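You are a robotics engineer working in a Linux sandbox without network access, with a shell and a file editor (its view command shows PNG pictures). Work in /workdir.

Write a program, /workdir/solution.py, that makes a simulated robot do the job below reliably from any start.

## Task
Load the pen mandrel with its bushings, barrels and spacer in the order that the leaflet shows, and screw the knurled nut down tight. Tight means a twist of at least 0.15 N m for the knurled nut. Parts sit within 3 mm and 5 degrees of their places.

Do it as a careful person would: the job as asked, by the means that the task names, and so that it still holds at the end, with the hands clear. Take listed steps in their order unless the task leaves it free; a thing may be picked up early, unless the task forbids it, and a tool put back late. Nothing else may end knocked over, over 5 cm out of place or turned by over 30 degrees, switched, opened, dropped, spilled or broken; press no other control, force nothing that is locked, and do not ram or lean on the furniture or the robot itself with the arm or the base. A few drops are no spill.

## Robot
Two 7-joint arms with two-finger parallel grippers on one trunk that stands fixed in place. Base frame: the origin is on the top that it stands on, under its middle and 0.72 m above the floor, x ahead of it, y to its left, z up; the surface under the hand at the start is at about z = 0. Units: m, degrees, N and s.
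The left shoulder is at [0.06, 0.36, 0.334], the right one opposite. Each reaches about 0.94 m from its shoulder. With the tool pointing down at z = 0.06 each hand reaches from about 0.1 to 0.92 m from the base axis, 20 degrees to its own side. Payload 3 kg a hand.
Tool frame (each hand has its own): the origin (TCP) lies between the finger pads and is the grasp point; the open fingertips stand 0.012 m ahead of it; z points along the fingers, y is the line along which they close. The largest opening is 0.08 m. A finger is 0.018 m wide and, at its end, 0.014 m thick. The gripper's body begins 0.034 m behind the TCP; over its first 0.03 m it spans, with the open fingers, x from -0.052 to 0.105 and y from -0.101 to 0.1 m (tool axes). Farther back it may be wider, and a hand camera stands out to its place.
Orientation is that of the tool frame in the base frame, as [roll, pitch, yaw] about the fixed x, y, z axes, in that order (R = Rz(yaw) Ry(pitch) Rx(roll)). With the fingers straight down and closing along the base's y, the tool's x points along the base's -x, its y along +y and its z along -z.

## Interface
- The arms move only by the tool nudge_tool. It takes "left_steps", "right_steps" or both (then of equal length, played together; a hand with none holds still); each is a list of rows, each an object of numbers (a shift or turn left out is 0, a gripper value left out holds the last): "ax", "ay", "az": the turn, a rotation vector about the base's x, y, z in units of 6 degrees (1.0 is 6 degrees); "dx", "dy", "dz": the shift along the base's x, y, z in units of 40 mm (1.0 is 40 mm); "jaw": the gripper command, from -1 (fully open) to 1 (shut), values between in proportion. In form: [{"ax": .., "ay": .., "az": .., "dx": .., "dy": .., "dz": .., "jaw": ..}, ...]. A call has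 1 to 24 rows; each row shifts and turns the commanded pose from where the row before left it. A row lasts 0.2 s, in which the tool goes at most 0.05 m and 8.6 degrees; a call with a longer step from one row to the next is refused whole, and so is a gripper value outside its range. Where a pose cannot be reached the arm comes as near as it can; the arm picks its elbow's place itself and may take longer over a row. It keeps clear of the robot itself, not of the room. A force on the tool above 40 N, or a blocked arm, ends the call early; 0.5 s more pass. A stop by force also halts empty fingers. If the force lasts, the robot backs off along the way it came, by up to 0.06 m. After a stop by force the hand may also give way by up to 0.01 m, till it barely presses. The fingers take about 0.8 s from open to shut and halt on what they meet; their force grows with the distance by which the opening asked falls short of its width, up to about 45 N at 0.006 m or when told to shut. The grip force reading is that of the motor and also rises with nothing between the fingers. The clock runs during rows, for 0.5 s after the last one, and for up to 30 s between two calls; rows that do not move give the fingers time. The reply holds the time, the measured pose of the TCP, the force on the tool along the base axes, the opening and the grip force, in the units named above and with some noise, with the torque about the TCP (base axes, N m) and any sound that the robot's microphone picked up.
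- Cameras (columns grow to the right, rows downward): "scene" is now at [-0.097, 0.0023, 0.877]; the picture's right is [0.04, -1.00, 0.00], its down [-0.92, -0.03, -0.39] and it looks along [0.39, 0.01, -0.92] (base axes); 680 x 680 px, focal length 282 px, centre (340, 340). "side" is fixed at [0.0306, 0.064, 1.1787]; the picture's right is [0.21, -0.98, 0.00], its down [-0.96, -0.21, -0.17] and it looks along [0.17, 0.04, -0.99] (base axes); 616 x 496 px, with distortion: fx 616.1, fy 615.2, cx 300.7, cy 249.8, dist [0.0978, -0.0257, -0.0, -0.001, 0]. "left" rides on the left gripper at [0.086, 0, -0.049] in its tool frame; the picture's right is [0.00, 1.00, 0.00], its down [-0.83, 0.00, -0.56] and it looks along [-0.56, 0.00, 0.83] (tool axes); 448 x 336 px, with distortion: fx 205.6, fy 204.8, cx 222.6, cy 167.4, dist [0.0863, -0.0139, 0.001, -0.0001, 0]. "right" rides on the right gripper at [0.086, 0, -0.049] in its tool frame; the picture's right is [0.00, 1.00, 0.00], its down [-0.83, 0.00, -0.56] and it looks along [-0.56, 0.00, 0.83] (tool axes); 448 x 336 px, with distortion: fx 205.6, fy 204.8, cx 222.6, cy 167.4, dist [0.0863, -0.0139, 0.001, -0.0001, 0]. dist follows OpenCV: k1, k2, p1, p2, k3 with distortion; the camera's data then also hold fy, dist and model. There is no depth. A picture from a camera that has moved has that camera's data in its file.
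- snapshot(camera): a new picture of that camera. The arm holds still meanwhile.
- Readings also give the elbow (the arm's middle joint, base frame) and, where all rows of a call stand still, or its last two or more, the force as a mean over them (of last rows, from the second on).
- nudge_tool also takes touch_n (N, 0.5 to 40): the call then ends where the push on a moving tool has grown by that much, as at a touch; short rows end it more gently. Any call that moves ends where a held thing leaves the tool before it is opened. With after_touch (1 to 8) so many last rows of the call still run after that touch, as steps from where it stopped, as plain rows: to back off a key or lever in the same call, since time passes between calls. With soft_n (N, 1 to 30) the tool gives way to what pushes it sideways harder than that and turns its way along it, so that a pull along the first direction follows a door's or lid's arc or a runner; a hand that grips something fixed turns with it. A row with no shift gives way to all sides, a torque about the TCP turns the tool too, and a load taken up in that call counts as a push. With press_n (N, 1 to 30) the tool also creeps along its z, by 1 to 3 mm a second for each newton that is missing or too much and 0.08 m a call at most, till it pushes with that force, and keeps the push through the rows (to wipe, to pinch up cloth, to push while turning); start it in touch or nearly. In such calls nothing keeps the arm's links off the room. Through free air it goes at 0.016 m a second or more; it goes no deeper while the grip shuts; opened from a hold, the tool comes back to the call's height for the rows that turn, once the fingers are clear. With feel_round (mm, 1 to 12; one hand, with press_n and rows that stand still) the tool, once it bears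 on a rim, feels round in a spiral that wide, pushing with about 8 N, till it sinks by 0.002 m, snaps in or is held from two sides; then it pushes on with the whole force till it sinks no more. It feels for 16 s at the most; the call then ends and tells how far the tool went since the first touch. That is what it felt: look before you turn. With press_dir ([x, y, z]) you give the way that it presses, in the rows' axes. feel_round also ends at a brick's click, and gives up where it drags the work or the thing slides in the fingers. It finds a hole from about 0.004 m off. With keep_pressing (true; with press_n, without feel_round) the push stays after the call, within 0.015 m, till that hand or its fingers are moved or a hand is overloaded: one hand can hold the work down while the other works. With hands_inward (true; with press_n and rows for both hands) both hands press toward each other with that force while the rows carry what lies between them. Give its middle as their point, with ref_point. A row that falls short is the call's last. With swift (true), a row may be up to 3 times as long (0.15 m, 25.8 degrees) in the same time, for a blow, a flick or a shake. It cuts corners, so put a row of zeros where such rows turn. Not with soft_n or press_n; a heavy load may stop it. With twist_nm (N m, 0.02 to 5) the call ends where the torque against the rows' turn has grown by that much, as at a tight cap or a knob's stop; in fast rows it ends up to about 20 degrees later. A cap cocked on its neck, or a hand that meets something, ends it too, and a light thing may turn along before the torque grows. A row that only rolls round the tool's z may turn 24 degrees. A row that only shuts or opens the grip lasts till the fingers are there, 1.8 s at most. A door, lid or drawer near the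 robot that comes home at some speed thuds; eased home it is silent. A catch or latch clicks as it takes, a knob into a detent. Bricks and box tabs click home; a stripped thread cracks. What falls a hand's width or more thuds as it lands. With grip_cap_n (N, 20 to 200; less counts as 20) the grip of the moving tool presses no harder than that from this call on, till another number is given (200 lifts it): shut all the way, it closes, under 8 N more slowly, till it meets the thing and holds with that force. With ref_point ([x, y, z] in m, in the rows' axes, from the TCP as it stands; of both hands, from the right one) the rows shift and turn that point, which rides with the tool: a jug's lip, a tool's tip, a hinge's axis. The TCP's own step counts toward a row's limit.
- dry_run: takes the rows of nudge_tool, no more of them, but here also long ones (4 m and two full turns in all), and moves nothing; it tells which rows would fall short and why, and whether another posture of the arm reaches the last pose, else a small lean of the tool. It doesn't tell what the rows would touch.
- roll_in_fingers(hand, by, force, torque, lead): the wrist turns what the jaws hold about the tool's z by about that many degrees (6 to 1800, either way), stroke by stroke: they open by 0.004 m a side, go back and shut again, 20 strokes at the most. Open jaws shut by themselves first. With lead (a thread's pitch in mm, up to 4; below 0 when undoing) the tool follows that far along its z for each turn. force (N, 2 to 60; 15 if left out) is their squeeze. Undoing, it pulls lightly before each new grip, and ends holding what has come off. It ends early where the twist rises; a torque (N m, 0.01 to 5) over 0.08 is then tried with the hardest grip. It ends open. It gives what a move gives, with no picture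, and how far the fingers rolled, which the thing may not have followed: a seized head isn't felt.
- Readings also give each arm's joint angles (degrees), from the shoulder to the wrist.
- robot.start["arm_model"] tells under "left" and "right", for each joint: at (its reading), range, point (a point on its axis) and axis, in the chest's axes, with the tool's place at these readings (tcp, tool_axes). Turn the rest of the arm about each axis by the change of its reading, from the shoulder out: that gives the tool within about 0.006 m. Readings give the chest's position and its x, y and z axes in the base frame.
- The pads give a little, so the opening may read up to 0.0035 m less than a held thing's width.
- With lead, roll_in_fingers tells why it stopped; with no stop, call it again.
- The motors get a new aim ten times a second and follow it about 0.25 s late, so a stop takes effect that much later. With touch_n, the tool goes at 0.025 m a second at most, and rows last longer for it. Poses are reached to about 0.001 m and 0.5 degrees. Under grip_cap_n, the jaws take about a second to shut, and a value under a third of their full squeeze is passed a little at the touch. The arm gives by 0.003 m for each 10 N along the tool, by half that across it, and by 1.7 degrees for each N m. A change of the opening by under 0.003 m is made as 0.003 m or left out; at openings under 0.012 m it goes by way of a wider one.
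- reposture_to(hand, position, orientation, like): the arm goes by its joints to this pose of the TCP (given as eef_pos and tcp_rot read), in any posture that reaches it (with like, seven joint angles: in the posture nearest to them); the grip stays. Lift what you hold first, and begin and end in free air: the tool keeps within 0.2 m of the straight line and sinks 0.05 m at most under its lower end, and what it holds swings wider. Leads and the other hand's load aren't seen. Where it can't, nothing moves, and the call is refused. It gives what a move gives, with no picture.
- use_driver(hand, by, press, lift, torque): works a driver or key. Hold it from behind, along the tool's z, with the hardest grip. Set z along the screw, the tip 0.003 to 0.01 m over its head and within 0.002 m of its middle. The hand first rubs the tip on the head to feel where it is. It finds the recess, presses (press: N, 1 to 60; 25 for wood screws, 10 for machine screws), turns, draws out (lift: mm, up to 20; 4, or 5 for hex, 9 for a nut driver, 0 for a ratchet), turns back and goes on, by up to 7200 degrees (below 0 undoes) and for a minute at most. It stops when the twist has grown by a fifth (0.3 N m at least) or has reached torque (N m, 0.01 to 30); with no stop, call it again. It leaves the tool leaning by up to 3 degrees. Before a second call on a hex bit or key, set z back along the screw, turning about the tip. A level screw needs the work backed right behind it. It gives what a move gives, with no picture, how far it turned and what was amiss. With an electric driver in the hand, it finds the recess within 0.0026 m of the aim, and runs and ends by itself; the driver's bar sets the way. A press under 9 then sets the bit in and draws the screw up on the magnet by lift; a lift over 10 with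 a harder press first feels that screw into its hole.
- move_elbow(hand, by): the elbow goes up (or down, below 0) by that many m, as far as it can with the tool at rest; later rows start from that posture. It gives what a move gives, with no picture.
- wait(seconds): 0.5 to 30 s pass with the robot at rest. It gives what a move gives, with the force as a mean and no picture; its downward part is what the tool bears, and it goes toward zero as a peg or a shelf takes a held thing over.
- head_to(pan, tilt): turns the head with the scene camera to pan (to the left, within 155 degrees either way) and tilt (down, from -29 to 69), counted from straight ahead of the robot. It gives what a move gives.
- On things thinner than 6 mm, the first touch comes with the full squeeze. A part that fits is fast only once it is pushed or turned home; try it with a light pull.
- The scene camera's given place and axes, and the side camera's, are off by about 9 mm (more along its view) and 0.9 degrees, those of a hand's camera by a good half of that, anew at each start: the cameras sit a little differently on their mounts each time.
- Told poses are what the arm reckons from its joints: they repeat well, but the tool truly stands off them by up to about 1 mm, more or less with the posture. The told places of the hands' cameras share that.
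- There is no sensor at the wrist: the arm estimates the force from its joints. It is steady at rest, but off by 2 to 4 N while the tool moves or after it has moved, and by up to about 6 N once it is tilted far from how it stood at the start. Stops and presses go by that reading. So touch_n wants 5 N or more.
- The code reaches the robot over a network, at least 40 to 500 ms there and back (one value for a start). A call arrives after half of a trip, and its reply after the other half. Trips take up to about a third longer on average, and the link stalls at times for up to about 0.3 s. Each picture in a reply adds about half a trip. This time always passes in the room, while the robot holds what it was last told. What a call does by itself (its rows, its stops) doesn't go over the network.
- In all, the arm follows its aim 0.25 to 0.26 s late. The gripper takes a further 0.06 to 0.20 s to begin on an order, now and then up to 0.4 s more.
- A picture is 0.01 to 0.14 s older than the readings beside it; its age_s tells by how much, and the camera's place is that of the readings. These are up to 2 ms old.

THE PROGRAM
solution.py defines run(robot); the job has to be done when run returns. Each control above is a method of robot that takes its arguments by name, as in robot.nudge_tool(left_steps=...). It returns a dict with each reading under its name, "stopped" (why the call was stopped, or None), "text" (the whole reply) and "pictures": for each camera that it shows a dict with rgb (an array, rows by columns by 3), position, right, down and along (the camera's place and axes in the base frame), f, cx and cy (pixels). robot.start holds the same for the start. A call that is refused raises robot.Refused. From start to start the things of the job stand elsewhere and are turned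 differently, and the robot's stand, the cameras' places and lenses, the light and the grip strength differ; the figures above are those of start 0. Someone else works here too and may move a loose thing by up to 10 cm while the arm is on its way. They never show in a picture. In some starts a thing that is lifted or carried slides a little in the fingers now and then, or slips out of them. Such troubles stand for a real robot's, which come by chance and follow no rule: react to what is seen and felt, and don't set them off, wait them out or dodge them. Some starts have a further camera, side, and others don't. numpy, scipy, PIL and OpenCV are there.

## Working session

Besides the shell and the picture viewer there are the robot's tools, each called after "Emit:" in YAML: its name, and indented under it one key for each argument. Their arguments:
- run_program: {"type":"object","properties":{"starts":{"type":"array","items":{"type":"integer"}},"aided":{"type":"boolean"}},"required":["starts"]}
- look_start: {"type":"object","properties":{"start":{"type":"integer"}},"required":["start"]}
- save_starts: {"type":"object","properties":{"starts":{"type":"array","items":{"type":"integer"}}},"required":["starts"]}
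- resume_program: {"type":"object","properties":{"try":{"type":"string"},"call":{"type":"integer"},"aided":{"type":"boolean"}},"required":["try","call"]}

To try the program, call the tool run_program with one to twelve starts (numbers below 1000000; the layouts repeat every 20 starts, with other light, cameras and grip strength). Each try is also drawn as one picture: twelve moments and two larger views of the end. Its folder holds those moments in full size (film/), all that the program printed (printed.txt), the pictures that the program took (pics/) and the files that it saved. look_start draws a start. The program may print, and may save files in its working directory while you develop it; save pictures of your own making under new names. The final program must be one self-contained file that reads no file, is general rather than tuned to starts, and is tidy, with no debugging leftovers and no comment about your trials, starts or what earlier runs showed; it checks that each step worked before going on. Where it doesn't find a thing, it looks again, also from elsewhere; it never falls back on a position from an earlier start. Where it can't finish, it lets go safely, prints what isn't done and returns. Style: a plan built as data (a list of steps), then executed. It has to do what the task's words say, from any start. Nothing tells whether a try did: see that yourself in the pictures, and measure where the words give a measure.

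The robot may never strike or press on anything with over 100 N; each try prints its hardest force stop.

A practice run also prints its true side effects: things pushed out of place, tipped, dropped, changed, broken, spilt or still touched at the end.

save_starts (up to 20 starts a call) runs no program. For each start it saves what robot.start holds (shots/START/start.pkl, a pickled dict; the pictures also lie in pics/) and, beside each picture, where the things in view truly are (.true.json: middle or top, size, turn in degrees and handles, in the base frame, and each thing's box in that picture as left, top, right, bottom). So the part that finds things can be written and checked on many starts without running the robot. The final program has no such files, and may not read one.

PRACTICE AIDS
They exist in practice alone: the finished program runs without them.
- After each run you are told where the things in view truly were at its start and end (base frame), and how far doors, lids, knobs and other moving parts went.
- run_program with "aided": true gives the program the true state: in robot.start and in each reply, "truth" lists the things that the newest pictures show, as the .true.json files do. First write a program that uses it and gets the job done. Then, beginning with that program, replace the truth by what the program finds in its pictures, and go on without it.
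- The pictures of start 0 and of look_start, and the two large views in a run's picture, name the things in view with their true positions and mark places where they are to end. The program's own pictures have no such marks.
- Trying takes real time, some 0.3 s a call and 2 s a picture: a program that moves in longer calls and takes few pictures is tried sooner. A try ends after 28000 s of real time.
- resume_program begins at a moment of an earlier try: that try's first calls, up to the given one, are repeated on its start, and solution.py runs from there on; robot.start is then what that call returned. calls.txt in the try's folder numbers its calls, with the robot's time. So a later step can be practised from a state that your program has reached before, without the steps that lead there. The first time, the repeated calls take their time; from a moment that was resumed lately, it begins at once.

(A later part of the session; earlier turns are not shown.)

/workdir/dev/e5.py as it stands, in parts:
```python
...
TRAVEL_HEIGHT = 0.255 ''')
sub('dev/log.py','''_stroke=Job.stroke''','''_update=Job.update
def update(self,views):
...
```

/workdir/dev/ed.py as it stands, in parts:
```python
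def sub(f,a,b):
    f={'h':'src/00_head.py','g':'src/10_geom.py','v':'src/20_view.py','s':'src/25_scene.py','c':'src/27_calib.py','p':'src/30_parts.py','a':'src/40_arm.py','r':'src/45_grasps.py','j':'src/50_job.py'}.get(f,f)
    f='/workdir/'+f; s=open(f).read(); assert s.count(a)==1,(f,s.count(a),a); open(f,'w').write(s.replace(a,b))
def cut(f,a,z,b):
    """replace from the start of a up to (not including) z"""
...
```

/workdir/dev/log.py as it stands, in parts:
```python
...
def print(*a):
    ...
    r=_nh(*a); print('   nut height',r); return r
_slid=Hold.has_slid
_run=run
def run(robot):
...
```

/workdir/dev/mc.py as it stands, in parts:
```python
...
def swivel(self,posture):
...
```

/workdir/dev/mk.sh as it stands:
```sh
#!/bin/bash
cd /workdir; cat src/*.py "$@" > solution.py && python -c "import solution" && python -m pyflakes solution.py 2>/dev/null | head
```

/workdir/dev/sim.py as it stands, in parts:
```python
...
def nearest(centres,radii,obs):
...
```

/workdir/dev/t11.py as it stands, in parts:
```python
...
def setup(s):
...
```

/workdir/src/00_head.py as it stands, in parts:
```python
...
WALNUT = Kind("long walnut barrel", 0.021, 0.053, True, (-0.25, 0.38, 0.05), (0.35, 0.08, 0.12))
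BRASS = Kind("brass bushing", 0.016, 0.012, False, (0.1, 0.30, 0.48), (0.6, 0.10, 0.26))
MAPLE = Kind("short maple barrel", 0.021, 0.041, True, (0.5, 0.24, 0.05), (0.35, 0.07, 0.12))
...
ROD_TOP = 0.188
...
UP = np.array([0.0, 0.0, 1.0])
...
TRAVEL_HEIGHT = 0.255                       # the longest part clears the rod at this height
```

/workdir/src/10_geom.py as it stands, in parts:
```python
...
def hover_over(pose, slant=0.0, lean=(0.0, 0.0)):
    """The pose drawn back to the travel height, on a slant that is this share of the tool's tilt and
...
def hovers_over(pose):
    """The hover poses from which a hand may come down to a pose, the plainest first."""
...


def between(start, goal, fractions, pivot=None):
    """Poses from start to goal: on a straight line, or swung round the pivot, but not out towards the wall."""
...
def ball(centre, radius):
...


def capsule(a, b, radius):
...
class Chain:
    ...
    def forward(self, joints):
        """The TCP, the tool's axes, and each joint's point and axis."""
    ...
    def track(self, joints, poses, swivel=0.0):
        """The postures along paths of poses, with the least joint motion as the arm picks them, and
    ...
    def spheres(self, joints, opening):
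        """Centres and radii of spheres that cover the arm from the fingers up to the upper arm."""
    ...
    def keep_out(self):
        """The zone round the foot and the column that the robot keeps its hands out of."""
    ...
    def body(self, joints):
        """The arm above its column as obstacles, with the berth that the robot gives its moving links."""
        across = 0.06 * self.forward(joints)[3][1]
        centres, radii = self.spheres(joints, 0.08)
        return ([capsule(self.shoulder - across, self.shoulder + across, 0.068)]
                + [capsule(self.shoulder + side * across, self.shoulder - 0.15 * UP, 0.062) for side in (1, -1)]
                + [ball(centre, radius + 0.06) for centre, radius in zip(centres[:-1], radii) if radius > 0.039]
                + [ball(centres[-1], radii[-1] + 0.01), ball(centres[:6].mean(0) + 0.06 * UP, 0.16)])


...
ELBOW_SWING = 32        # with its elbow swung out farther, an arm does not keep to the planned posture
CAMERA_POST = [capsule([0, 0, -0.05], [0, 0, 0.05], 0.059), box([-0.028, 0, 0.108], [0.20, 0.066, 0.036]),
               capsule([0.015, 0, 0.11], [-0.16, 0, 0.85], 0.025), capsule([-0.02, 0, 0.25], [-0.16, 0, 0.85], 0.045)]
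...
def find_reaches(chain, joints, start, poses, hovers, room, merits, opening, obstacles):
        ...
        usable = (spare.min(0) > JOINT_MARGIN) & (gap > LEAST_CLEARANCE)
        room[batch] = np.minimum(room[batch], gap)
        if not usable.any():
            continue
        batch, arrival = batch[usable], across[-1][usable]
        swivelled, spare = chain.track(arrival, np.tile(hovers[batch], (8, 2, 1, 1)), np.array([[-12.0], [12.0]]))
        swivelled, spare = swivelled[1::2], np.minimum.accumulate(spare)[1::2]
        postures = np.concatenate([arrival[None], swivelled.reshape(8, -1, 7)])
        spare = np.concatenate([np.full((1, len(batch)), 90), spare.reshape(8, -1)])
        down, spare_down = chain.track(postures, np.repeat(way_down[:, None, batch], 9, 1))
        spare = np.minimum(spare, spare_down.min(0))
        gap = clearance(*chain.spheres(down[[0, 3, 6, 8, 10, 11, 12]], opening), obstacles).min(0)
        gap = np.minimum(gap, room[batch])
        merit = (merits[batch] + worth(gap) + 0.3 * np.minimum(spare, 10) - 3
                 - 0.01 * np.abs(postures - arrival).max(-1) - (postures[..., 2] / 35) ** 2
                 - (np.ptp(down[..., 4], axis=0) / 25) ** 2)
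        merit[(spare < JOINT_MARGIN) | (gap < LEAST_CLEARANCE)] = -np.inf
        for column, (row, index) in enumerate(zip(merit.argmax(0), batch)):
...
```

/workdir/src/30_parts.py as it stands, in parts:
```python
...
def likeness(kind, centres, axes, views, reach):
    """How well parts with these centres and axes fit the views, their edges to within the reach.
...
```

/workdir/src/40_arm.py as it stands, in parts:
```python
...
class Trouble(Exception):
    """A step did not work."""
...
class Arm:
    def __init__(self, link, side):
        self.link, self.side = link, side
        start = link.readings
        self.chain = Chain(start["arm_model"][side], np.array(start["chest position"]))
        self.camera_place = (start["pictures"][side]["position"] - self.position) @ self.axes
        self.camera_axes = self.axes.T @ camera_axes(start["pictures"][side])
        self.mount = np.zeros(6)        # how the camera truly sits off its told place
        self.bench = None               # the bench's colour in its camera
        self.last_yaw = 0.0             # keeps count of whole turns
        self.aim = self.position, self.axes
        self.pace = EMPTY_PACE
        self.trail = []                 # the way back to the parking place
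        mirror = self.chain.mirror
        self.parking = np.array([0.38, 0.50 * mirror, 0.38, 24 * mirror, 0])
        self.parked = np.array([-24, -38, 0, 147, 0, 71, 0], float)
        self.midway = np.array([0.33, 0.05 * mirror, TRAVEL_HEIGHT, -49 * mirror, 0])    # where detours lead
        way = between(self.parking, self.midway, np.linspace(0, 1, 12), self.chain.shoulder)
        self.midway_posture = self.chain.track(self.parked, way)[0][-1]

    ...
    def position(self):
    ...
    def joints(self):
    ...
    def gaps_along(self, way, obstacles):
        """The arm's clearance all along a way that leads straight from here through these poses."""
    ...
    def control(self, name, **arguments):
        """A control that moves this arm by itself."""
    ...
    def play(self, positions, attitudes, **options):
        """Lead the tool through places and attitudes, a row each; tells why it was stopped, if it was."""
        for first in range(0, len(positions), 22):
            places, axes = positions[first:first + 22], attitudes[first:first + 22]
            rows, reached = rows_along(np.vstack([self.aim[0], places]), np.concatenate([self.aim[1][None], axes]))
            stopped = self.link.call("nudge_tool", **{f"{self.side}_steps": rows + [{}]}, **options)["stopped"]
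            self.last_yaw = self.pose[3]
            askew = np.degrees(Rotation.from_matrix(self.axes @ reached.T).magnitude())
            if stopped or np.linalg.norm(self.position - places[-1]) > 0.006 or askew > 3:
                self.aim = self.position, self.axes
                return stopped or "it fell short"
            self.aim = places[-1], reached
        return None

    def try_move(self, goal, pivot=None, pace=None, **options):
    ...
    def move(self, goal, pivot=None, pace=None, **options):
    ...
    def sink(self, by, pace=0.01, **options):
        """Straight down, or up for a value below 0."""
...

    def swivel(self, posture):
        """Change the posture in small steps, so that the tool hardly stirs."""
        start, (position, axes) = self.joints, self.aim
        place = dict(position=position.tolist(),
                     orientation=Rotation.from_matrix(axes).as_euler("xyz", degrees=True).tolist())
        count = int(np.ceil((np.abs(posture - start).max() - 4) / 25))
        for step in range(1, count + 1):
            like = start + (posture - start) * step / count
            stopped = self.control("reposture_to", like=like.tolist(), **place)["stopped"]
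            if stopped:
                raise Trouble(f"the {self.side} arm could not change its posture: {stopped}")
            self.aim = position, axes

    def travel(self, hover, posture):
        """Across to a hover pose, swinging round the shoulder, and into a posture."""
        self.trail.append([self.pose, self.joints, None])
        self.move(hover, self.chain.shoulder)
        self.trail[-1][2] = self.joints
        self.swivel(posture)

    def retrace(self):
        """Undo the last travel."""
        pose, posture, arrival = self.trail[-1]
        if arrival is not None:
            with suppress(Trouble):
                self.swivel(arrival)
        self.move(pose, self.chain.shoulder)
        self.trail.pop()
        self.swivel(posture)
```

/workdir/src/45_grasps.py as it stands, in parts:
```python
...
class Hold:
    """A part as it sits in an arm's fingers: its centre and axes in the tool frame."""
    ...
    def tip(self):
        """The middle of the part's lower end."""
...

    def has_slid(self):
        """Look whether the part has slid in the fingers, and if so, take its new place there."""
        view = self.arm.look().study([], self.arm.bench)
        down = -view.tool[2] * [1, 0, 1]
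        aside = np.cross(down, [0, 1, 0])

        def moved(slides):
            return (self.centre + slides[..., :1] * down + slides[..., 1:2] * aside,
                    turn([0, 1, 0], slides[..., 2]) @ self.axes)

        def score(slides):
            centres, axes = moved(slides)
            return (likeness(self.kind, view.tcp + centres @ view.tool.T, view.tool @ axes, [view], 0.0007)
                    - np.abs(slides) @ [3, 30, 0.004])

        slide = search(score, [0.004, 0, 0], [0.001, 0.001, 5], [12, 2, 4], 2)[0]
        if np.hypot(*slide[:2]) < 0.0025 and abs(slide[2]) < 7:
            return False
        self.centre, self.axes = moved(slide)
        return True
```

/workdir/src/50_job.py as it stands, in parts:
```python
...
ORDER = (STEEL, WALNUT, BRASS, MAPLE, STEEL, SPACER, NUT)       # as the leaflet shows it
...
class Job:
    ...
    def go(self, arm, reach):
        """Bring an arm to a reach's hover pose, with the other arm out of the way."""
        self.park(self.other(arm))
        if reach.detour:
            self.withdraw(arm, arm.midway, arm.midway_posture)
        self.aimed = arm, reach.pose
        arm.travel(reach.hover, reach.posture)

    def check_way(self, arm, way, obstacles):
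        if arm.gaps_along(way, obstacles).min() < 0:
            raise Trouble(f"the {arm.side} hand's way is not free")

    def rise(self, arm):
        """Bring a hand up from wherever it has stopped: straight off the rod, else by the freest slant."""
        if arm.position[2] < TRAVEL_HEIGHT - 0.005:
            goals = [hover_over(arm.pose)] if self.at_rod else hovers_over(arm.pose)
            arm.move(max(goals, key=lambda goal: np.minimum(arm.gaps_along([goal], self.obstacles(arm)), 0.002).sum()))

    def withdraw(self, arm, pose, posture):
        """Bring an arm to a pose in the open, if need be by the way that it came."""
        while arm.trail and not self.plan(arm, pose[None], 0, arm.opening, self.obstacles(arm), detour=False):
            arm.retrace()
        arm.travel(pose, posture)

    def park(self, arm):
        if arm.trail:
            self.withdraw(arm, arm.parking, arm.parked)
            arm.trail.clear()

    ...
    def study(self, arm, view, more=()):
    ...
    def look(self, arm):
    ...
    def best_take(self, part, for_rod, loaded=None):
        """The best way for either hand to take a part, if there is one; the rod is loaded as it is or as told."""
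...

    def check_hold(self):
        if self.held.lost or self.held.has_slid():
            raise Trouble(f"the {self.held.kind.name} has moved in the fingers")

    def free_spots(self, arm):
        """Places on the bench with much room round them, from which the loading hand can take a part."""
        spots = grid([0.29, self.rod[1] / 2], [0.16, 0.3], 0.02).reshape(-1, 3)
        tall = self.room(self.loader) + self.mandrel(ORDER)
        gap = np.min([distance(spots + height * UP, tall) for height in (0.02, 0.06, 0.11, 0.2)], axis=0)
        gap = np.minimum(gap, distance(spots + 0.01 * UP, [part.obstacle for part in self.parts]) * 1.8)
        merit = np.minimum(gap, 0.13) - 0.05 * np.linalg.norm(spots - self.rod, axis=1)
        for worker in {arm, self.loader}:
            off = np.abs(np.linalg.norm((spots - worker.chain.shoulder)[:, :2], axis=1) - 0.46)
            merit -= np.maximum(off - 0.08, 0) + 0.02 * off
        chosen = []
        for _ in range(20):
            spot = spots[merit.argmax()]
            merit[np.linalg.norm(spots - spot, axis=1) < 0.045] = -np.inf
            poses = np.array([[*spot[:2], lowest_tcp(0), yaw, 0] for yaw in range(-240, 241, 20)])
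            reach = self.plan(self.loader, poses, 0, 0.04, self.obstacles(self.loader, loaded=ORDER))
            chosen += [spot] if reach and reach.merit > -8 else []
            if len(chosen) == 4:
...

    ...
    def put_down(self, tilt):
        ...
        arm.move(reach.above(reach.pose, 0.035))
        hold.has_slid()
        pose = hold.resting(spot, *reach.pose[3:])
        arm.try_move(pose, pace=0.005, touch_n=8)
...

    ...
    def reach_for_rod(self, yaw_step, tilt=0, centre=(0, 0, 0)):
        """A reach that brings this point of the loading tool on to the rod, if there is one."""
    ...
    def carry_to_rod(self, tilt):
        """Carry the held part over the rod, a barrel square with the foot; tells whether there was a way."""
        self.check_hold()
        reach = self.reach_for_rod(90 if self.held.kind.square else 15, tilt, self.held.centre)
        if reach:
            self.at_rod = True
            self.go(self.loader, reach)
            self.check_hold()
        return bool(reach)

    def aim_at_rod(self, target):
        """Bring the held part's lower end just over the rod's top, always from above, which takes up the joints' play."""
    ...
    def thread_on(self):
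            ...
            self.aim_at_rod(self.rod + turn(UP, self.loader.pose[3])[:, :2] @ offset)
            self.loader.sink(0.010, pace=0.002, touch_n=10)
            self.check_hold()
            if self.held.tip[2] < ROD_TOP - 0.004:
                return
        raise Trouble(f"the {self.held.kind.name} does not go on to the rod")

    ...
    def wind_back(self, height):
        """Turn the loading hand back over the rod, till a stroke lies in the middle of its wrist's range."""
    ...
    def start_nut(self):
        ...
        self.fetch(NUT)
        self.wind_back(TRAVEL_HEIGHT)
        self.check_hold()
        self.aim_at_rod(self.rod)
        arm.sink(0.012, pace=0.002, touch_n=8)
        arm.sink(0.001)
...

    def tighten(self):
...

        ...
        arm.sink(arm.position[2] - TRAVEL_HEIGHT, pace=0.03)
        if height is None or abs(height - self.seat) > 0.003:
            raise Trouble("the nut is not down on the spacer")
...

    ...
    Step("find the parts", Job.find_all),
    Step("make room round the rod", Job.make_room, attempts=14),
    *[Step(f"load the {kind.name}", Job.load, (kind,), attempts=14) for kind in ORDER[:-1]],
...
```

```bash
cd /workdir && python - <<'E'
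import sys; sys.path.insert(0,'dev')
from ed import *
# shoulder model
cut('g','        across = 0.06 * self.forward(joints)[3][1]','                + [ball(centre, radius + 0.06)','''        across = self.forward(joints)[3][1]
        centres, radii = self.spheres(joints, 0.08)
        return ([capsule(self.shoulder - 0.086 * across, self.shoulder + 0.086 * across, 0.066)]
                + [capsule(self.shoulder + side * across, self.shoulder - 0.15 * UP, 0.070) for side in (0.035, -0.035)]
''')
sub('g','''        spare = np.concatenate([np.full((1, len(batch)), 90), spare.reshape(8, -1)])
''','''        spare[np.abs(swivelled[..., 1]) < UPRIGHT_ARM] = 0
        spare = np.concatenate([np.full((1, len(batch)), 90), spare.reshape(8, -1)])
''')
sub('g','''CAMERA_POST =''','''UPRIGHT_ARM = 6         # with its upper arm this near the upright, an arm can't be told how to swivel
CAMERA_POST =''')
# slides
cut('r','    def has_slid(self):','','''    def check(self):
        """Feel whether the part is still there, and look how far it has slid down in the fingers."""
        if self.lost:
            raise Trouble(f"the {self.kind.name} has slipped out")
        view = self.arm.look().study([], self.arm.bench)
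        slides = np.arange(9) * 0.001
        centres = view.tcp + view.tool @ self.centre - np.outer(slides, UP)
        scores = likeness(self.kind, centres, np.tile(view.tool @ self.axes, (9, 1, 1)), [view], 0.0007) - 15 * slides
        if scores.max() > scores[:2].max() + 0.1:
            self.centre = (centres[scores.argmax()] - view.tcp) @ view.tool
''')
cut('j','    def check_hold(self):','    def free_spots','')
sub('j','        hold.has_slid()\n','        hold.check()\n')
sub('j','''        self.check_hold()
        reach = self.reach_for_rod(90''','''        self.held.check()
        reach = self.reach_for_rod(90''')
sub('j','''            self.go(self.loader, reach)
            self.check_hold()''','''            self.go(self.loader, reach)
            self.held.check()''')
sub('j','''        self.wind_back(TRAVEL_HEIGHT)
        self.check_hold()
        self.aim_at_rod(self.rod)
        arm.sink(0.012, pace=0.002, touch_n=8)''','''        self.wind_back(TRAVEL_HEIGHT)
        self.held.check()
        self.aim_at_rod(self.rod)
        arm.sink(0.018, pace=0.002, touch_n=8)''')
sub('j','''            self.loader.sink(0.010, pace=0.002, touch_n=10)
            self.check_hold()
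            if self.held.tip[2] < ROD_TOP - 0.004:
                return
''','''            self.loader.sink(0.018, pace=0.002, touch_n=10)
            if self.held.tip[2] < ROD_TOP - 0.011:
                return
            self.held.check()
''')
sub('j','''if height is None or abs(height - self.seat) > 0.003:''','''if height is None or not -0.005 < height - self.seat < 0.002:''')
# rising
cut('j','    def rise(self, arm):','    def withdraw','''    def rise(self, arm):
        """Bring a hand up from wherever it has stopped: straight off the rod, else by the freest slant.
        Where the robot holds it back from itself, it gives way towards the open."""
        for _ in range(4):
            pose = arm.pose
            if np.linalg.norm((pose[:3] - self.rod)[:2]) < 0.03 and pose[2] < TRAVEL_HEIGHT - 0.015:
                goals = [hover_over(pose)]
            else:
                way = (arm.midway - pose) * [1, 1, 0, 0, 0]
                goals = hovers_over(pose) + arm.held_back * way * 0.03 / max(np.linalg.norm(way), 0.03)
            obstacles = self.obstacles(arm)
            if not arm.try_move(max(goals, key=lambda goal: np.minimum(arm.gaps_along([goal], obstacles), 0.01).sum())):
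                return
        raise Trouble(f"the {arm.side} hand is stuck")

''')
sub('a','''        self.trail = []                 # the way back to the parking place
''','''        self.trail = []                 # the way back to the parking place
        self.held_back = False          # whether its last move fell short
''')
sub('a','''            if stopped or np.linalg.norm(self.position - places[-1]) > 0.006 or askew > 3:
                self.aim''','''            self.held_back = not stopped and (np.linalg.norm(self.position - places[-1]) > 0.006 or askew > 3)
            if stopped or self.held_back:
                self.aim''')
cut('a','    def swivel(self, posture):','    def retrace','''    def swivel(self, posture):
        """Change the posture in small steps, so that the tool hardly stirs."""
        start, (position, axes) = self.joints, self.aim
        place = dict(position=position.tolist(),
                     orientation=Rotation.from_matrix(axes).as_euler("xyz", degrees=True).tolist())
        count = int(np.ceil((np.abs(posture - start).max() - 4) / 25))
        for step in range(1, count + 1):
            like = start + (posture - start) * step / count
            self.held_back = True
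            stopped = self.control("reposture_to", like=like.tolist(), **place)["stopped"]
            if stopped:
                raise Trouble(f"the {self.side} arm could not change its posture: {stopped}")
            self.aim, self.held_back = (position, axes), False

    def travel(self, hover, posture):
        """Across to a hover pose, swinging round the shoulder, and into a posture."""
        self.trail.append([self.pose, self.joints, None])
        self.move(hover, self.chain.shoulder)
        if np.linalg.norm(self.position - hover[:3]) > 0.002:
            self.aim = self.position, self.axes
        self.trail[-1][2] = self.joints
        self.swivel(posture)

''')
sub('j','''        arm.travel(reach.hover, reach.posture)

    def check_way''','''        arm.travel(reach.hover, reach.posture)
        if np.abs(arm.joints - reach.posture).max() > 15:
            raise Trouble(f"the {arm.side} arm did not take the planned posture")

    def check_way''')
import re
s=open('src/50_job.py').read(); s=s.replace('attempts=14','attempts=30'); open('src/50_job.py','w').write(s)
sub('dev/log.py','_slid=Hold.has_slid\n','''_chk=Hold.check
def check(self):
    c=self.centre.copy(); _chk(self)
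    if np.abs(c-self.centre).max()>1e-4: print('   SLID',(self.centre-c)*1e3)
Hold.check=check
_trv=Arm.travel
def travel(self,hover,posture):
    _trv(self,hover,posture)
    if np.abs(self.joints-posture).max()>6: print('   POSTURE',posture.round(),self.joints.round())
Arm.travel=travel
''')
E
dev/mk.sh dev/log.py; (timeout 560 python dev/t11.py 0 5 10 4 > /tmp/a.txt &  timeout 560 python dev/t11.py 1 3 14 15 2 11 12 > /tmp/b.txt; wait); cat /tmp/a.txt /tmp/b.txt
```

```text
0 right | steel:r-2/t0/g33 walnu:r-6/t30/g30 brass:r-4/t-20/g26 maple:r-45/t-30/g4 steel:r-6/t0/g22 space:r0/t0/g45 knurl:r-3/t0/g34 10s
5 right steel:*r-22/t-15/g9 ->[ 0.33 -0.05](4) | steel:r0/t0/g45 walnu:r-20/t-40/g11 brass:r-18/t-5/g9 maple:*l-57/t55/g4 ->[ 0.33 -0.05](4) maple:r0/t0/g58 steel:r-2/t10/g34 space:r-6/t30/g27 knurl:r-12/t0/g11 65s
10 right | steel:r0/t0/g45 walnu:r-7/t0/g17 brass:r-17/t25/g10 maple:r-11/t-30/g19 steel:r-3/t20/g40 space:r-14/t30/g14 knurl:r-6/t0/g18 31s
4 right | steel:r-2/t0/g27 walnu:r-4/t-10/g26 brass:r-2/t0/g37 maple:r-30/t0/g5 steel:r-4/t20/g29 space:r-5/t0/g19 knurl:r0/t0/g37 29s
1 left | steel:l-6/t10/g17 walnu:l-1/t0/g42 brass:l-4/t20/g28 maple:l-8/t40/g20 steel:l-3/t0/g20 space:l-5/t-20/g26 knurl:l-2/t0/g23 8s
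3 right | steel:r-2/t0/g30 walnu:r-13/t50/g16 brass:r-3/t20/g30 maple:r-18/t-30/g9 steel:r-3/t20/g34 space:r-5/t-20/g26 knurl:*l-29/t-25/g10 ->[ 0.35 -0.1 ](4) knurl:r0/t0/g40 27s
14 right steel:*l-37/t0/g3 ->[ 0.35 -0.06](4) | steel:r-1/t0/g36 walnu:r-3/t-10/g31 brass:r-1/t0/g29 maple:r-6/t30/g30 steel:r-4/t20/g28 space:r-27/t50/g7 knurl:*l-21/t-20/g24 ->[ 0.35 -0.06](4) knurl:r-1/t0/g40 32s
15 left | steel:l-4/t0/g26 walnu:l-2/t0/g29 brass:l-4/t0/g19 maple:l-3/t20/g39 steel:l-5/t20/g25 space:l-2/t10/g41 knurl:*l-14/t-10/g34 ->[0.33 0.1 ](4) knurl:l0/t0/g44 13s
2 right | steel:r-3/t0/g34 walnu:r-6/t30/g36 brass:r-5/t0/g24 maple:*r-53/t0/g7 ->[ 0.35 -0.04](4) maple:r0/t0/g54 steel:r-5/t-10/g21 space:r0/t0/g45 knurl:r-4/t0/g24 30s
11 right | steel:r-9/t-20/g15 walnu:*l-29/t-15/g11 ->[ 0.29 -0.04](4) walnu:r0/t0/g77 brass:r-11/t-10/g11 maple:r-6/t-20/g20 steel:r-28/t25/g6 space:r-3/t-10/g29 knurl:*r-19/t-20/g22 ->[ 0.29 -0.04](4) knurl:r0/t0/g45 131s
12 right | steel:r-6/t-20/g19 walnu:r-2/t10/g33 brass:r-5/t20/g21 maple:r-11/t10/g16 steel:r-2/t0/g31 space:r-6/t-10/g22 knurl:r-4/t0/g30 8s
```

```bash
cd /workdir && python - <<'E'
import cv2,numpy as np
ims=[cv2.resize(cv2.imread(f'shots/{s}/pics/000_scene.png'),(400,400),interpolation=cv2.INTER_AREA) for s in (0,2,5,10,13,15,17,19)]
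cv2.imwrite('dev/m0.png',np.vstack([np.hstack(ims[:4]),np.hstack(ims[4:])]))
E
cat > dev/t38.py <<'E'
from t11 import *
for s in map(int,sys.argv[1:]):
    job=setup(s); job.loaded=list(ORDER[:3]); p=[p for p in job.parts if p.kind is MAPLE][0]
    job.parts=[q for q in job.parts if q.kind not in (WALNUT,BRASS)]
    t=job.best_take(p,True); r=t.reach; A=t.arm
    P,sp=A.chain.track(r.posture,between(r.hover,r.pose,np.linspace(0,1,13))); c,rr=A.chain.spheres(P,t.opening)
    obs=job.obstacles(A,p)+job.arms[0].chain.keep_out()+job.arms[1].chain.keep_out()
    print(s,p.centre,round(p.yaw),A.side,r.pose,'merit %.0f'%r.merit,nearest(c,rr,obs))
E
python dev/t38.py 0 2 5 4
```

```text
0 [0.124 0.26  0.021] -130 right [  0.13    0.255   0.034 124.    -30.   ] merit -46 gap 4.5 mm obstacle 47 [0.025 0.36  0.055] sphere (np.int64(12), np.int64(24))
2 [0.2   0.159 0.021] -95 right [  0.188   0.16    0.034 199.      0.   ] merit -53 gap 7.4 mm obstacle 38 [0.25  0.15  0.092] sphere (np.int64(8), np.int64(21))
5 [0.128 0.266 0.021] -136 left [  0.134   0.26    0.034 -46.     55.   ] merit -57 gap 4.3 mm obstacle 46 [0.06  0.36  0.099] sphere (np.int64(11), np.int64(28))
4 [0.194 0.213 0.021] -120 right [  0.191   0.215   0.034 150.      0.   ] merit -30 gap 4.6 mm obstacle 15 [0.06  0.36  0.334] sphere (np.int64(7), np.int64(40))
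```

View /workdir/dev/m0.png

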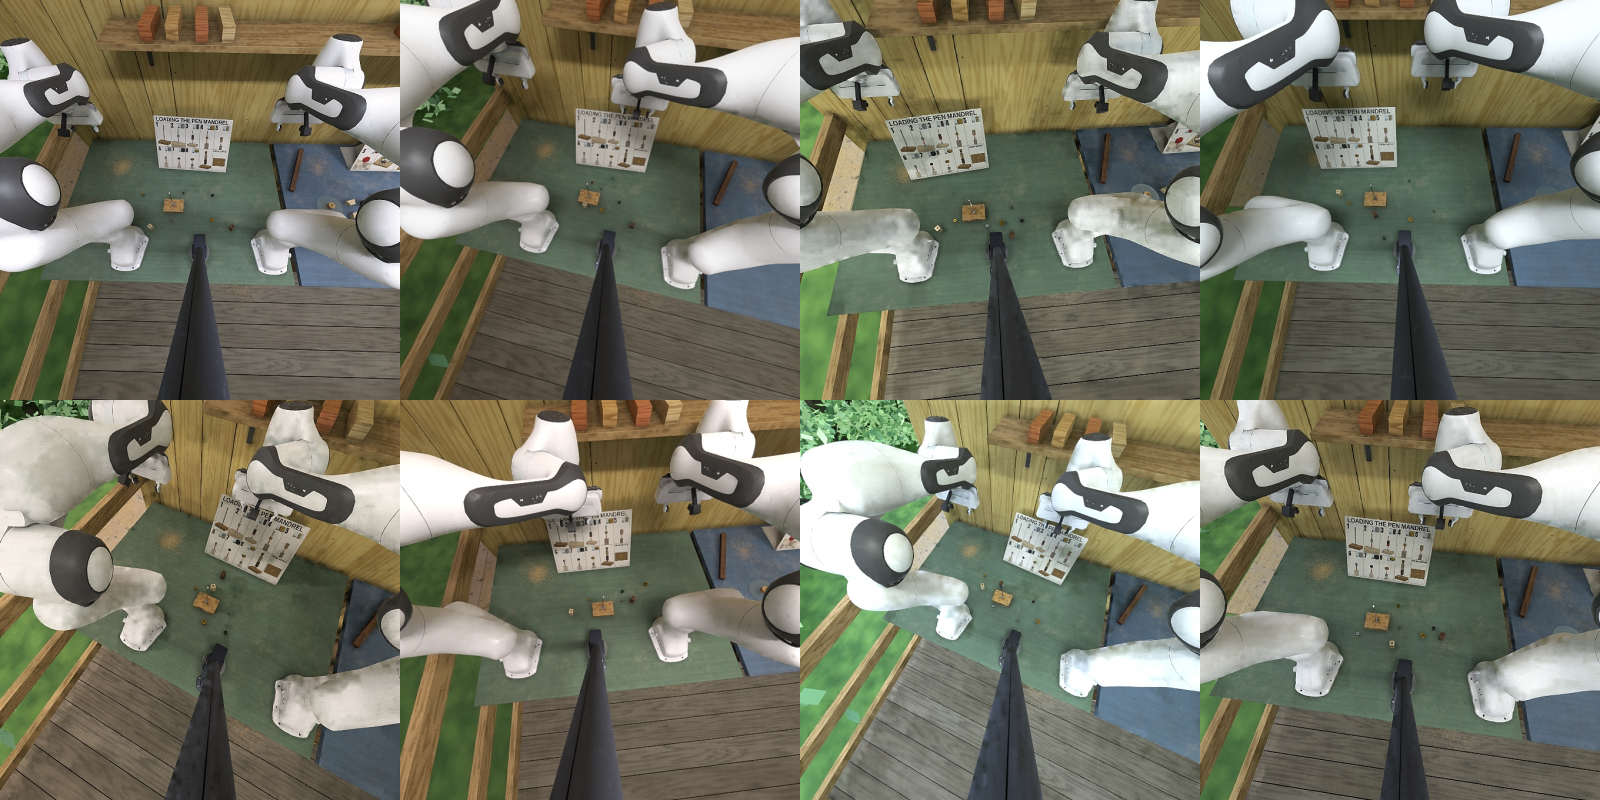

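Emit:
run_program:
  starts: [40,45,42,44,43,52,54,49,51,50,65,63]
  aided: true

```text
start 40: the program ran to its end; ended at 729 s after 391 calls; force stops 0; side effects: none; picture: runs/039_start40/film.png
truly, at the start (base frame, m): steel bushing middle [0.161, 0.152, 0.007], turned -148.0 degrees; long walnut barrel middle [0.128, -0.167, 0.027], turned 45.0 degrees; brass bushing middle [0.317, 0.338, 0.006], turned -6.0 degrees; short maple barrel middle [0.124, 0.26, 0.021], turned -130.0 degrees; steel bushing middle [0.334, 0.101, 0.007], turned -31.0 degrees; mandrel spacer middle [0.325, -0.069, 0.006], turned 131.0 degrees; knurled nut middle [0.174, -0.065, 0.007], turned -161.0 degrees; ash turning square middle [0.655, -0.07, 0.62], turned -85.0 degrees
truly, at the end (base frame, m): steel bushing middle [0.25, 0.15, 0.161], turned -116.0 degrees; long walnut barrel middle [0.25, 0.15, 0.075], turned -1.0 degrees; brass bushing middle [0.25, 0.15, 0.107], turned -75.0 degrees; short maple barrel middle [0.25, 0.15, 0.133], turned 178.0 degrees; steel bushing middle [0.25, 0.15, 0.041], turned 25.0 degrees; mandrel spacer middle [0.25, 0.15, 0.174], turned 153.0 degrees; knurled nut middle [0.25, 0.15, 0.187], turned -52.0 degrees
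The mandrel is loaded and the nut is tight.

start 45: the program ran to its end; ended at 1604 s after 699 calls; force stops 0; side effects: none; picture: runs/039_start45/film.png
truly, at the start (base frame, m): steel bushing middle [0.129, 0.038, 0.007], turned 110.0 degrees; long walnut barrel middle [0.071, -0.074, 0.027], turned -78.0 degrees; brass bushing middle [0.167, 0.192, 0.006], turned 44.0 degrees; short maple barrel middle [0.128, 0.266, 0.021], turned -136.0 degrees; steel bushing middle [0.212, -0.09, 0.007], turned -24.0 degrees; mandrel spacer middle [0.141, -0.132, 0.006], turned 166.0 degrees; knurled nut middle [0.136, -0.034, 0.007], turned 163.0 degrees; cherry turning square middle [0.605, 0.13, 0.62], turned -94.0 degrees; pen mandrel leaflet middle [0.53, 0.228, 0.133], turned -84.0 degrees; ash turning square middle [0.605, -0.12, 0.62], turned -85.0 degrees; oak turning square middle [0.605, 0.05, 0.62], turned -91.0 degrees; cedar turning square middle [0.605, -0.04, 0.62], turned -88.0 degrees
truly, at the end (base frame, m): steel bushing middle [0.2, 0.1, 0.161], turned 116.0 degrees; long walnut barrel middle [0.2, 0.1, 0.075], turned -3.0 degrees; brass bushing middle [0.2, 0.1, 0.107], turned -40.0 degrees; short maple barrel middle [0.2, 0.1, 0.133], turned -91.0 degrees; steel bushing middle [0.2, 0.1, 0.041], turned 11.0 degrees; mandrel spacer middle [0.2, 0.1, 0.174], turned 179.0 degrees; knurled nut middle [0.2, 0.1, 0.187], turned 149.0 degrees; pen mandrel leaflet middle [0.53, 0.228, 0.133], turned -84.0 degrees
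The mandrel is loaded and the nut is tight.

start 42: the program ran to its end; ended at 908 s after 455 calls; force stops 0; side effects: none; picture: runs/039_start42/film.png
truly, at the start (base frame, m): steel bushing middle [0.319, 0.096, 0.007], turned -22.0 degrees; long walnut barrel middle [0.142, -0.105, 0.027], turned -12.0 degrees; brass bushing middle [0.349, 0.156, 0.006], turned -41.0 degrees; short maple barrel middle [0.2, 0.159, 0.021], turned -95.0 degrees; steel bushing middle [0.405, 0.046, 0.007], turned 46.0 degrees; mandrel spacer middle [0.261, -0.019, 0.006], turned 126.0 degrees; knurled nut middle [0.195, 0.065, 0.007], turned -87.0 degrees; cedar turning square middle [0.655, 0.01, 0.62], turned -88.0 degrees; oak turning square middle [0.655, 0.1, 0.62], turned -91.0 degrees; cherry turning square middle [0.655, 0.18, 0.62], turned -94.0 degrees; pen mandrel leaflet middle [0.568, 0.081, 0.133], turned -86.0 degrees
truly, at the end (base frame, m): steel bushing middle [0.25, 0.15, 0.161], turned -144.0 degrees; long walnut barrel middle [0.25, 0.15, 0.075], turned 90.0 degrees; brass bushing middle [0.25, 0.15, 0.107], turned -77.0 degrees; short maple barrel middle [0.25, 0.15, 0.133], turned -1.0 degrees; steel bushing middle [0.25, 0.15, 0.041], turned 142.0 degrees; mandrel spacer middle [0.25, 0.15, 0.174], turned 140.0 degrees; knurled nut middle [0.25, 0.15, 0.187], turned 95.0 degrees
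The mandrel is loaded and the nut is tight.

start 44: the program ran to its end; ended at 963 s after 429 calls; force stops 0; side effects: none; picture: runs/039_start44/film.png
truly, at the start (base frame, m): steel bushing middle [0.299, -0.01, 0.007], turned 58.0 degrees; long walnut barrel middle [0.276, 0.205, 0.027], turned 85.0 degrees; brass bushing middle [0.337, 0.074, 0.006], turned 24.0 degrees; short maple barrel middle [0.194, 0.213, 0.021], turned -120.0 degrees; steel bushing middle [0.303, 0.169, 0.007], turned -146.0 degrees; mandrel spacer middle [0.154, -0.028, 0.006], turned -135.0 degrees; knurled nut middle [0.346, 0.006, 0.007], turned 116.0 degrees; cedar turning square middle [0.605, -0.04, 0.62], turned -88.0 degrees; oak turning square middle [0.605, 0.05, 0.62], turned -91.0 degrees; pen mandrel leaflet middle [0.538, 0.175, 0.133], turned -84.0 degrees
truly, at the end (base frame, m): steel bushing middle [0.2, 0.1, 0.041], turned 124.0 degrees; long walnut barrel middle [0.2, 0.1, 0.074], turned 89.0 degrees; brass bushing middle [0.2, 0.1, 0.107], turned 81.0 degrees; short maple barrel middle [0.2, 0.1, 0.133], turned 180.0 degrees; steel bushing middle [0.2, 0.1, 0.161], turned -113.0 degrees; mandrel spacer middle [0.2, 0.1, 0.174], turned 146.0 degrees; knurled nut middle [0.2, 0.1, 0.187], turned -62.0 degrees
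The mandrel is loaded and the nut is tight.

start 43: the program ran to its end; ended at 942 s after 383 calls; force stops 0; side effects: none; picture: runs/039_start43/film.png
truly, at the start (base frame, m): steel bushing middle [0.223, 0.164, 0.007], turned -77.0 degrees; long walnut barrel middle [0.12, -0.224, 0.027], turned 32.0 degrees; brass bushing middle [0.301, 0.042, 0.006], turned 175.0 degrees; short maple barrel middle [0.15, 0.26, 0.021], turned 148.0 degrees; steel bushing middle [0.279, -0.192, 0.007], turned -22.0 degrees; mandrel spacer middle [0.465, -0.129, 0.006], turned -173.0 degrees; knurled nut middle [0.111, -0.066, 0.007], turned -10.0 degrees; cherry turning square middle [0.605, 0.03, 0.62], turned -94.0 degrees; ash turning square middle [0.605, -0.22, 0.62], turned -85.0 degrees; cedar turning square middle [0.605, -0.14, 0.62], turned -88.0 degrees; oak turning square middle [0.605, -0.05, 0.62], turned -91.0 degrees; pen mandrel leaflet middle [0.533, 0.129, 0.133], turned -79.0 degrees
truly, at the end (base frame, m): steel bushing middle [0.2, 0.0, 0.161], turned -100.0 degrees; long walnut barrel middle [0.2, 0.0, 0.075], turned 2.0 degrees; brass bushing middle [0.2, 0.0, 0.107], turned 127.0 degrees; short maple barrel middle [0.2, 0.0, 0.133], turned 177.0 degrees; steel bushing middle [0.2, 0.0, 0.041], turned -53.0 degrees; mandrel spacer middle [0.2, 0.0, 0.174], turned -159.0 degrees; knurled nut middle [0.2, 0.0, 0.187], turned -18.0 degrees; ash turning square middle [0.605, -0.22, 0.62], turned -85.0 degrees
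The mandrel is loaded and the nut is tight.

start 52: the program ran to its end; ended at 813 s after 399 calls; force stops 0; side effects: none; picture: runs/039_start52/film.png
truly, at the start (base frame, m): steel bushing middle [0.358, 0.12, 0.007], turned 126.0 degrees; long walnut barrel middle [0.202, 0.05, 0.027], turned 44.0 degrees; brass bushing middle [0.341, 0.176, 0.006], turned 178.0 degrees; short maple barrel middle [0.128, 0.122, 0.021], turned 106.0 degrees; steel bushing middle [0.347, 0.089, 0.007], turned 178.0 degrees; mandrel spacer middle [0.148, 0.209, 0.006], turned -29.0 degrees; knurled nut middle [0.427, 0.185, 0.007], turned 142.0 degrees; pen mandrel leaflet middle [0.593, 0.26, 0.133], turned -98.0 degrees
truly, at the end (base frame, m): steel bushing middle [0.25, 0.15, 0.161], turned 170.0 degrees; long walnut barrel middle [0.25, 0.15, 0.075], turned 82.0 degrees; brass bushing middle [0.25, 0.15, 0.107], turned 154.0 degrees; short maple barrel middle [0.25, 0.15, 0.133], turned 90.0 degrees; steel bushing middle [0.25, 0.15, 0.041], turned 157.0 degrees; mandrel spacer middle [0.25, 0.15, 0.174], turned -81.0 degrees; knurled nut middle [0.25, 0.15, 0.187], turned -11.0 degrees; pen mandrel leaflet middle [0.593, 0.26, 0.133], turned -98.0 degrees
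The mandrel is loaded and the nut is tight.

start 54: the program ran to its end; ended at 829 s after 409 calls; force stops 0; side effects: none; picture: runs/039_start54/film.png
truly, at the start (base frame, m): steel bushing middle [0.126, 0.022, 0.007], turned -123.0 degrees; long walnut barrel middle [0.263, 0.086, 0.027], turned -22.0 degrees; brass bushing middle [0.267, 0.212, 0.006], turned 131.0 degrees; short maple barrel middle [0.187, -0.166, 0.021], turned -82.0 degrees; steel bushing middle [0.195, 0.122, 0.007], turned -88.0 degrees; mandrel spacer middle [0.176, -0.295, 0.006], turned 99.0 degrees; knurled nut middle [0.143, -0.108, 0.007], turned -37.0 degrees; cherry turning square middle [0.605, 0.03, 0.62], turned -94.0 degrees; cedar turning square middle [0.605, -0.14, 0.62], turned -88.0 degrees; ash turning square middle [0.605, -0.22, 0.62], turned -85.0 degrees; pen mandrel leaflet middle [0.552, 0.079, 0.133], turned -91.0 degrees
truly, at the end (base frame, m): steel bushing middle [0.2, 0.0, 0.041], turned -143.0 degrees; long walnut barrel middle [0.2, 0.0, 0.074], turned -8.0 degrees; brass bushing middle [0.2, 0.0, 0.107], turned 92.0 degrees; short maple barrel middle [0.2, 0.0, 0.133], turned -92.0 degrees; steel bushing middle [0.2, -0.001, 0.161], turned -102.0 degrees; mandrel spacer middle [0.2, 0.0, 0.174], turned 39.0 degrees; knurled nut middle [0.2, 0.0, 0.187], turned 81.0 degrees; ash turning square middle [0.605, -0.22, 0.62], turned -85.0 degrees
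The mandrel is loaded and the nut is tight.

start 49: the program ran to its end; ended at 902 s after 402 calls; force stops 0; side effects: none; picture: runs/039_start49/film.png
truly, at the start (base frame, m): steel bushing middle [0.206, 0.038, 0.007], turned -40.0 degrees; long walnut barrel middle [0.365, 0.328, 0.027], turned 91.0 degrees; brass bushing middle [0.325, 0.151, 0.006], turned -19.0 degrees; short maple barrel middle [0.331, 0.27, 0.021], turned 58.0 degrees; steel bushing middle [0.192, 0.162, 0.007], turned 37.0 degrees; mandrel spacer middle [0.257, 0.302, 0.006], turned 121.0 degrees; knurled nut middle [0.416, 0.072, 0.007], turned -100.0 degrees; cedar turning square middle [0.655, 0.01, 0.62], turned -88.0 degrees; ash turning square middle [0.655, -0.07, 0.62], turned -85.0 degrees; oak turning square middle [0.655, 0.1, 0.62], turned -91.0 degrees; cherry turning square middle [0.655, 0.18, 0.62], turned -94.0 degrees; pen mandrel leaflet middle [0.568, 0.199, 0.133], turned -95.0 degrees
truly, at the end (base frame, m): steel bushing middle [0.25, 0.15, 0.161], turned -17.0 degrees; long walnut barrel middle [0.25, 0.15, 0.075], turned 89.0 degrees; brass bushing middle [0.25, 0.15, 0.107], turned 3.0 degrees; short maple barrel middle [0.25, 0.15, 0.133], turned -2.0 degrees; steel bushing middle [0.25, 0.15, 0.041], turned -150.0 degrees; mandrel spacer middle [0.25, 0.15, 0.174], turned 159.0 degrees; knurled nut middle [0.25, 0.15, 0.187], turned 128.0 degrees
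The mandrel is loaded and the nut is tight.

start 51: the program ran to its end; ended at 1021 s after 452 calls; force stops 0; side effects: none; picture: runs/039_start51/film.png
truly, at the start (base frame, m): steel bushing middle [0.301, 0.292, 0.007], turned 67.0 degrees; long walnut barrel middle [0.096, -0.125, 0.027], turned -138.0 degrees; brass bushing middle [0.279, 0.34, 0.006], turned 151.0 degrees; short maple barrel middle [0.309, 0.381, 0.021], turned 2.0 degrees; steel bushing middle [0.277, 0.238, 0.007], turned 148.0 degrees; mandrel spacer middle [0.421, -0.038, 0.006], turned 81.0 degrees; knurled nut middle [0.123, 0.058, 0.007], turned 110.0 degrees; oak turning square middle [0.655, 0.1, 0.62], turned -91.0 degrees; cedar turning square middle [0.655, 0.01, 0.62], turned -88.0 degrees; cherry turning square middle [0.655, 0.18, 0.62], turned -94.0 degrees; pen mandrel leaflet middle [0.56, 0.173, 0.133], turned -90.0 degrees; ash turning square middle [0.655, -0.07, 0.62], turned -85.0 degrees
truly, at the end (base frame, m): steel bushing middle [0.25, 0.15, 0.161], turned -128.0 degrees; long walnut barrel middle [0.25, 0.15, 0.075], turned 179.0 degrees; brass bushing middle [0.25, 0.15, 0.107], turned 100.0 degrees; short maple barrel middle [0.25, 0.15, 0.133], turned 0.0 degrees; steel bushing middle [0.25, 0.15, 0.041], turned 0.0 degrees; mandrel spacer middle [0.25, 0.15, 0.174], turned 153.0 degrees; knurled nut middle [0.25, 0.15, 0.187], turned -98.0 degrees
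The mandrel is loaded and the nut is tight.

start 50: the program ran to its end; ended at 793 s after 399 calls; force stops 0; side effects: none; picture: runs/039_start50/film.png
truly, at the start (base frame, m): steel bushing middle [0.361, -0.023, 0.007], turned 64.0 degrees; long walnut barrel middle [0.165, 0.144, 0.027], turned -148.0 degrees; brass bushing middle [0.23, 0.283, 0.006], turned -49.0 degrees; short maple barrel middle [0.278, 0.336, 0.021], turned 84.0 degrees; steel bushing middle [0.193, -0.147, 0.007], turned 111.0 degrees; mandrel spacer middle [0.055, 0.097, 0.006], turned 168.0 degrees; knurled nut middle [0.149, -0.029, 0.007], turned 114.0 degrees; ash turning square middle [0.655, -0.07, 0.62], turned -85.0 degrees; cedar turning square middle [0.655, 0.01, 0.62], turned -88.0 degrees; oak turning square middle [0.655, 0.1, 0.62], turned -91.0 degrees; pen mandrel leaflet middle [0.536, 0.259, 0.133], turned -88.0 degrees
truly, at the end (base frame, m): steel bushing middle [0.25, 0.15, 0.041], turned 98.0 degrees; long walnut barrel middle [0.25, 0.15, 0.074], turned -88.0 degrees; brass bushing middle [0.25, 0.15, 0.107], turned -89.0 degrees; short maple barrel middle [0.25, 0.15, 0.133], turned 1.0 degrees; steel bushing middle [0.25, 0.15, 0.161], turned 81.0 degrees; mandrel spacer middle [0.25, 0.15, 0.174], turned 92.0 degrees; knurled nut middle [0.25, 0.15, 0.187], turned 140.0 degrees; pen mandrel leaflet middle [0.536, 0.259, 0.133], turned -88.0 degrees
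The mandrel is loaded and the nut is tight.

start 65: the program ran to its end; ended at 1322 s after 554 calls; force stops 0; side effects: none; picture: runs/039_start65/film.png
truly, at the start (base frame, m): steel bushing middle [0.129, 0.038, 0.007], turned 110.0 degrees; long walnut barrel middle [0.071, -0.074, 0.027], turned -78.0 degrees; brass bushing middle [0.167, 0.192, 0.006], turned 44.0 degrees; short maple barrel middle [0.128, 0.266, 0.021], turned -136.0 degrees; steel bushing middle [0.212, -0.09, 0.007], turned -24.0 degrees; mandrel spacer middle [0.141, -0.132, 0.006], turned 166.0 degrees; knurled nut middle [0.136, -0.034, 0.007], turned 163.0 degrees; cherry turning square middle [0.605, 0.13, 0.62], turned -94.0 degrees; ash turning square middle [0.605, -0.12, 0.62], turned -85.0 degrees; pen mandrel leaflet middle [0.53, 0.228, 0.133], turned -84.0 degrees; cedar turning square middle [0.605, -0.04, 0.62], turned -88.0 degrees; oak turning square middle [0.605, 0.05, 0.62], turned -91.0 degrees
truly, at the end (base frame, m): steel bushing middle [0.2, 0.1, 0.161], turned 115.0 degrees; long walnut barrel middle [0.2, 0.1, 0.075], turned -2.0 degrees; brass bushing middle [0.2, 0.1, 0.107], turned -22.0 degrees; short maple barrel middle [0.2, 0.1, 0.133], turned -96.0 degrees; steel bushing middle [0.2, 0.1, 0.041], turned -33.0 degrees; mandrel spacer middle [0.2, 0.1, 0.174], turned 178.0 degrees; knurled nut middle [0.2, 0.1, 0.187], turned -123.0 degrees; pen mandrel leaflet middle [0.53, 0.228, 0.133], turned -84.0 degrees
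The mandrel is loaded and the nut is tight.

start 63: the program ran to its end; ended at 865 s after 407 calls; force stops 0; side effects: none; picture: runs/039_start63/film.png
truly, at the start (base frame, m): steel bushing middle [0.223, 0.164, 0.007], turned -77.0 degrees; long walnut barrel middle [0.12, -0.224, 0.027], turned 32.0 degrees; brass bushing middle [0.301, 0.042, 0.006], turned 175.0 degrees; short maple barrel middle [0.15, 0.26, 0.021], turned 148.0 degrees; steel bushing middle [0.279, -0.192, 0.007], turned -22.0 degrees; mandrel spacer middle [0.465, -0.129, 0.006], turned -173.0 degrees; knurled nut middle [0.111, -0.066, 0.007], turned -10.0 degrees; cedar turning square middle [0.605, -0.14, 0.62], turned -88.0 degrees; oak turning square middle [0.605, -0.05, 0.62], turned -91.0 degrees; cherry turning square middle [0.605, 0.03, 0.62], turned -94.0 degrees; pen mandrel leaflet middle [0.533, 0.129, 0.133], turned -79.0 degrees
truly, at the end (base frame, m): steel bushing middle [0.2, 0.0, 0.041], turned -82.0 degrees; long walnut barrel middle [0.2, 0.0, 0.074], turned -5.0 degrees; brass bushing middle [0.2, 0.0, 0.107], turned -168.0 degrees; short maple barrel middle [0.2, 0.0, 0.133], turned -179.0 degrees; steel bushing middle [0.2, 0.0, 0.161], turned 22.0 degrees; mandrel spacer middle [0.2, 0.0, 0.174], turned 171.0 degrees; knurled nut middle [0.2, 0.0, 0.187], turned -147.0 degrees; ash turning square middle [0.605, -0.22, 0.62], turned -85.0 degrees
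The mandrel is loaded and the nut is tight.
```

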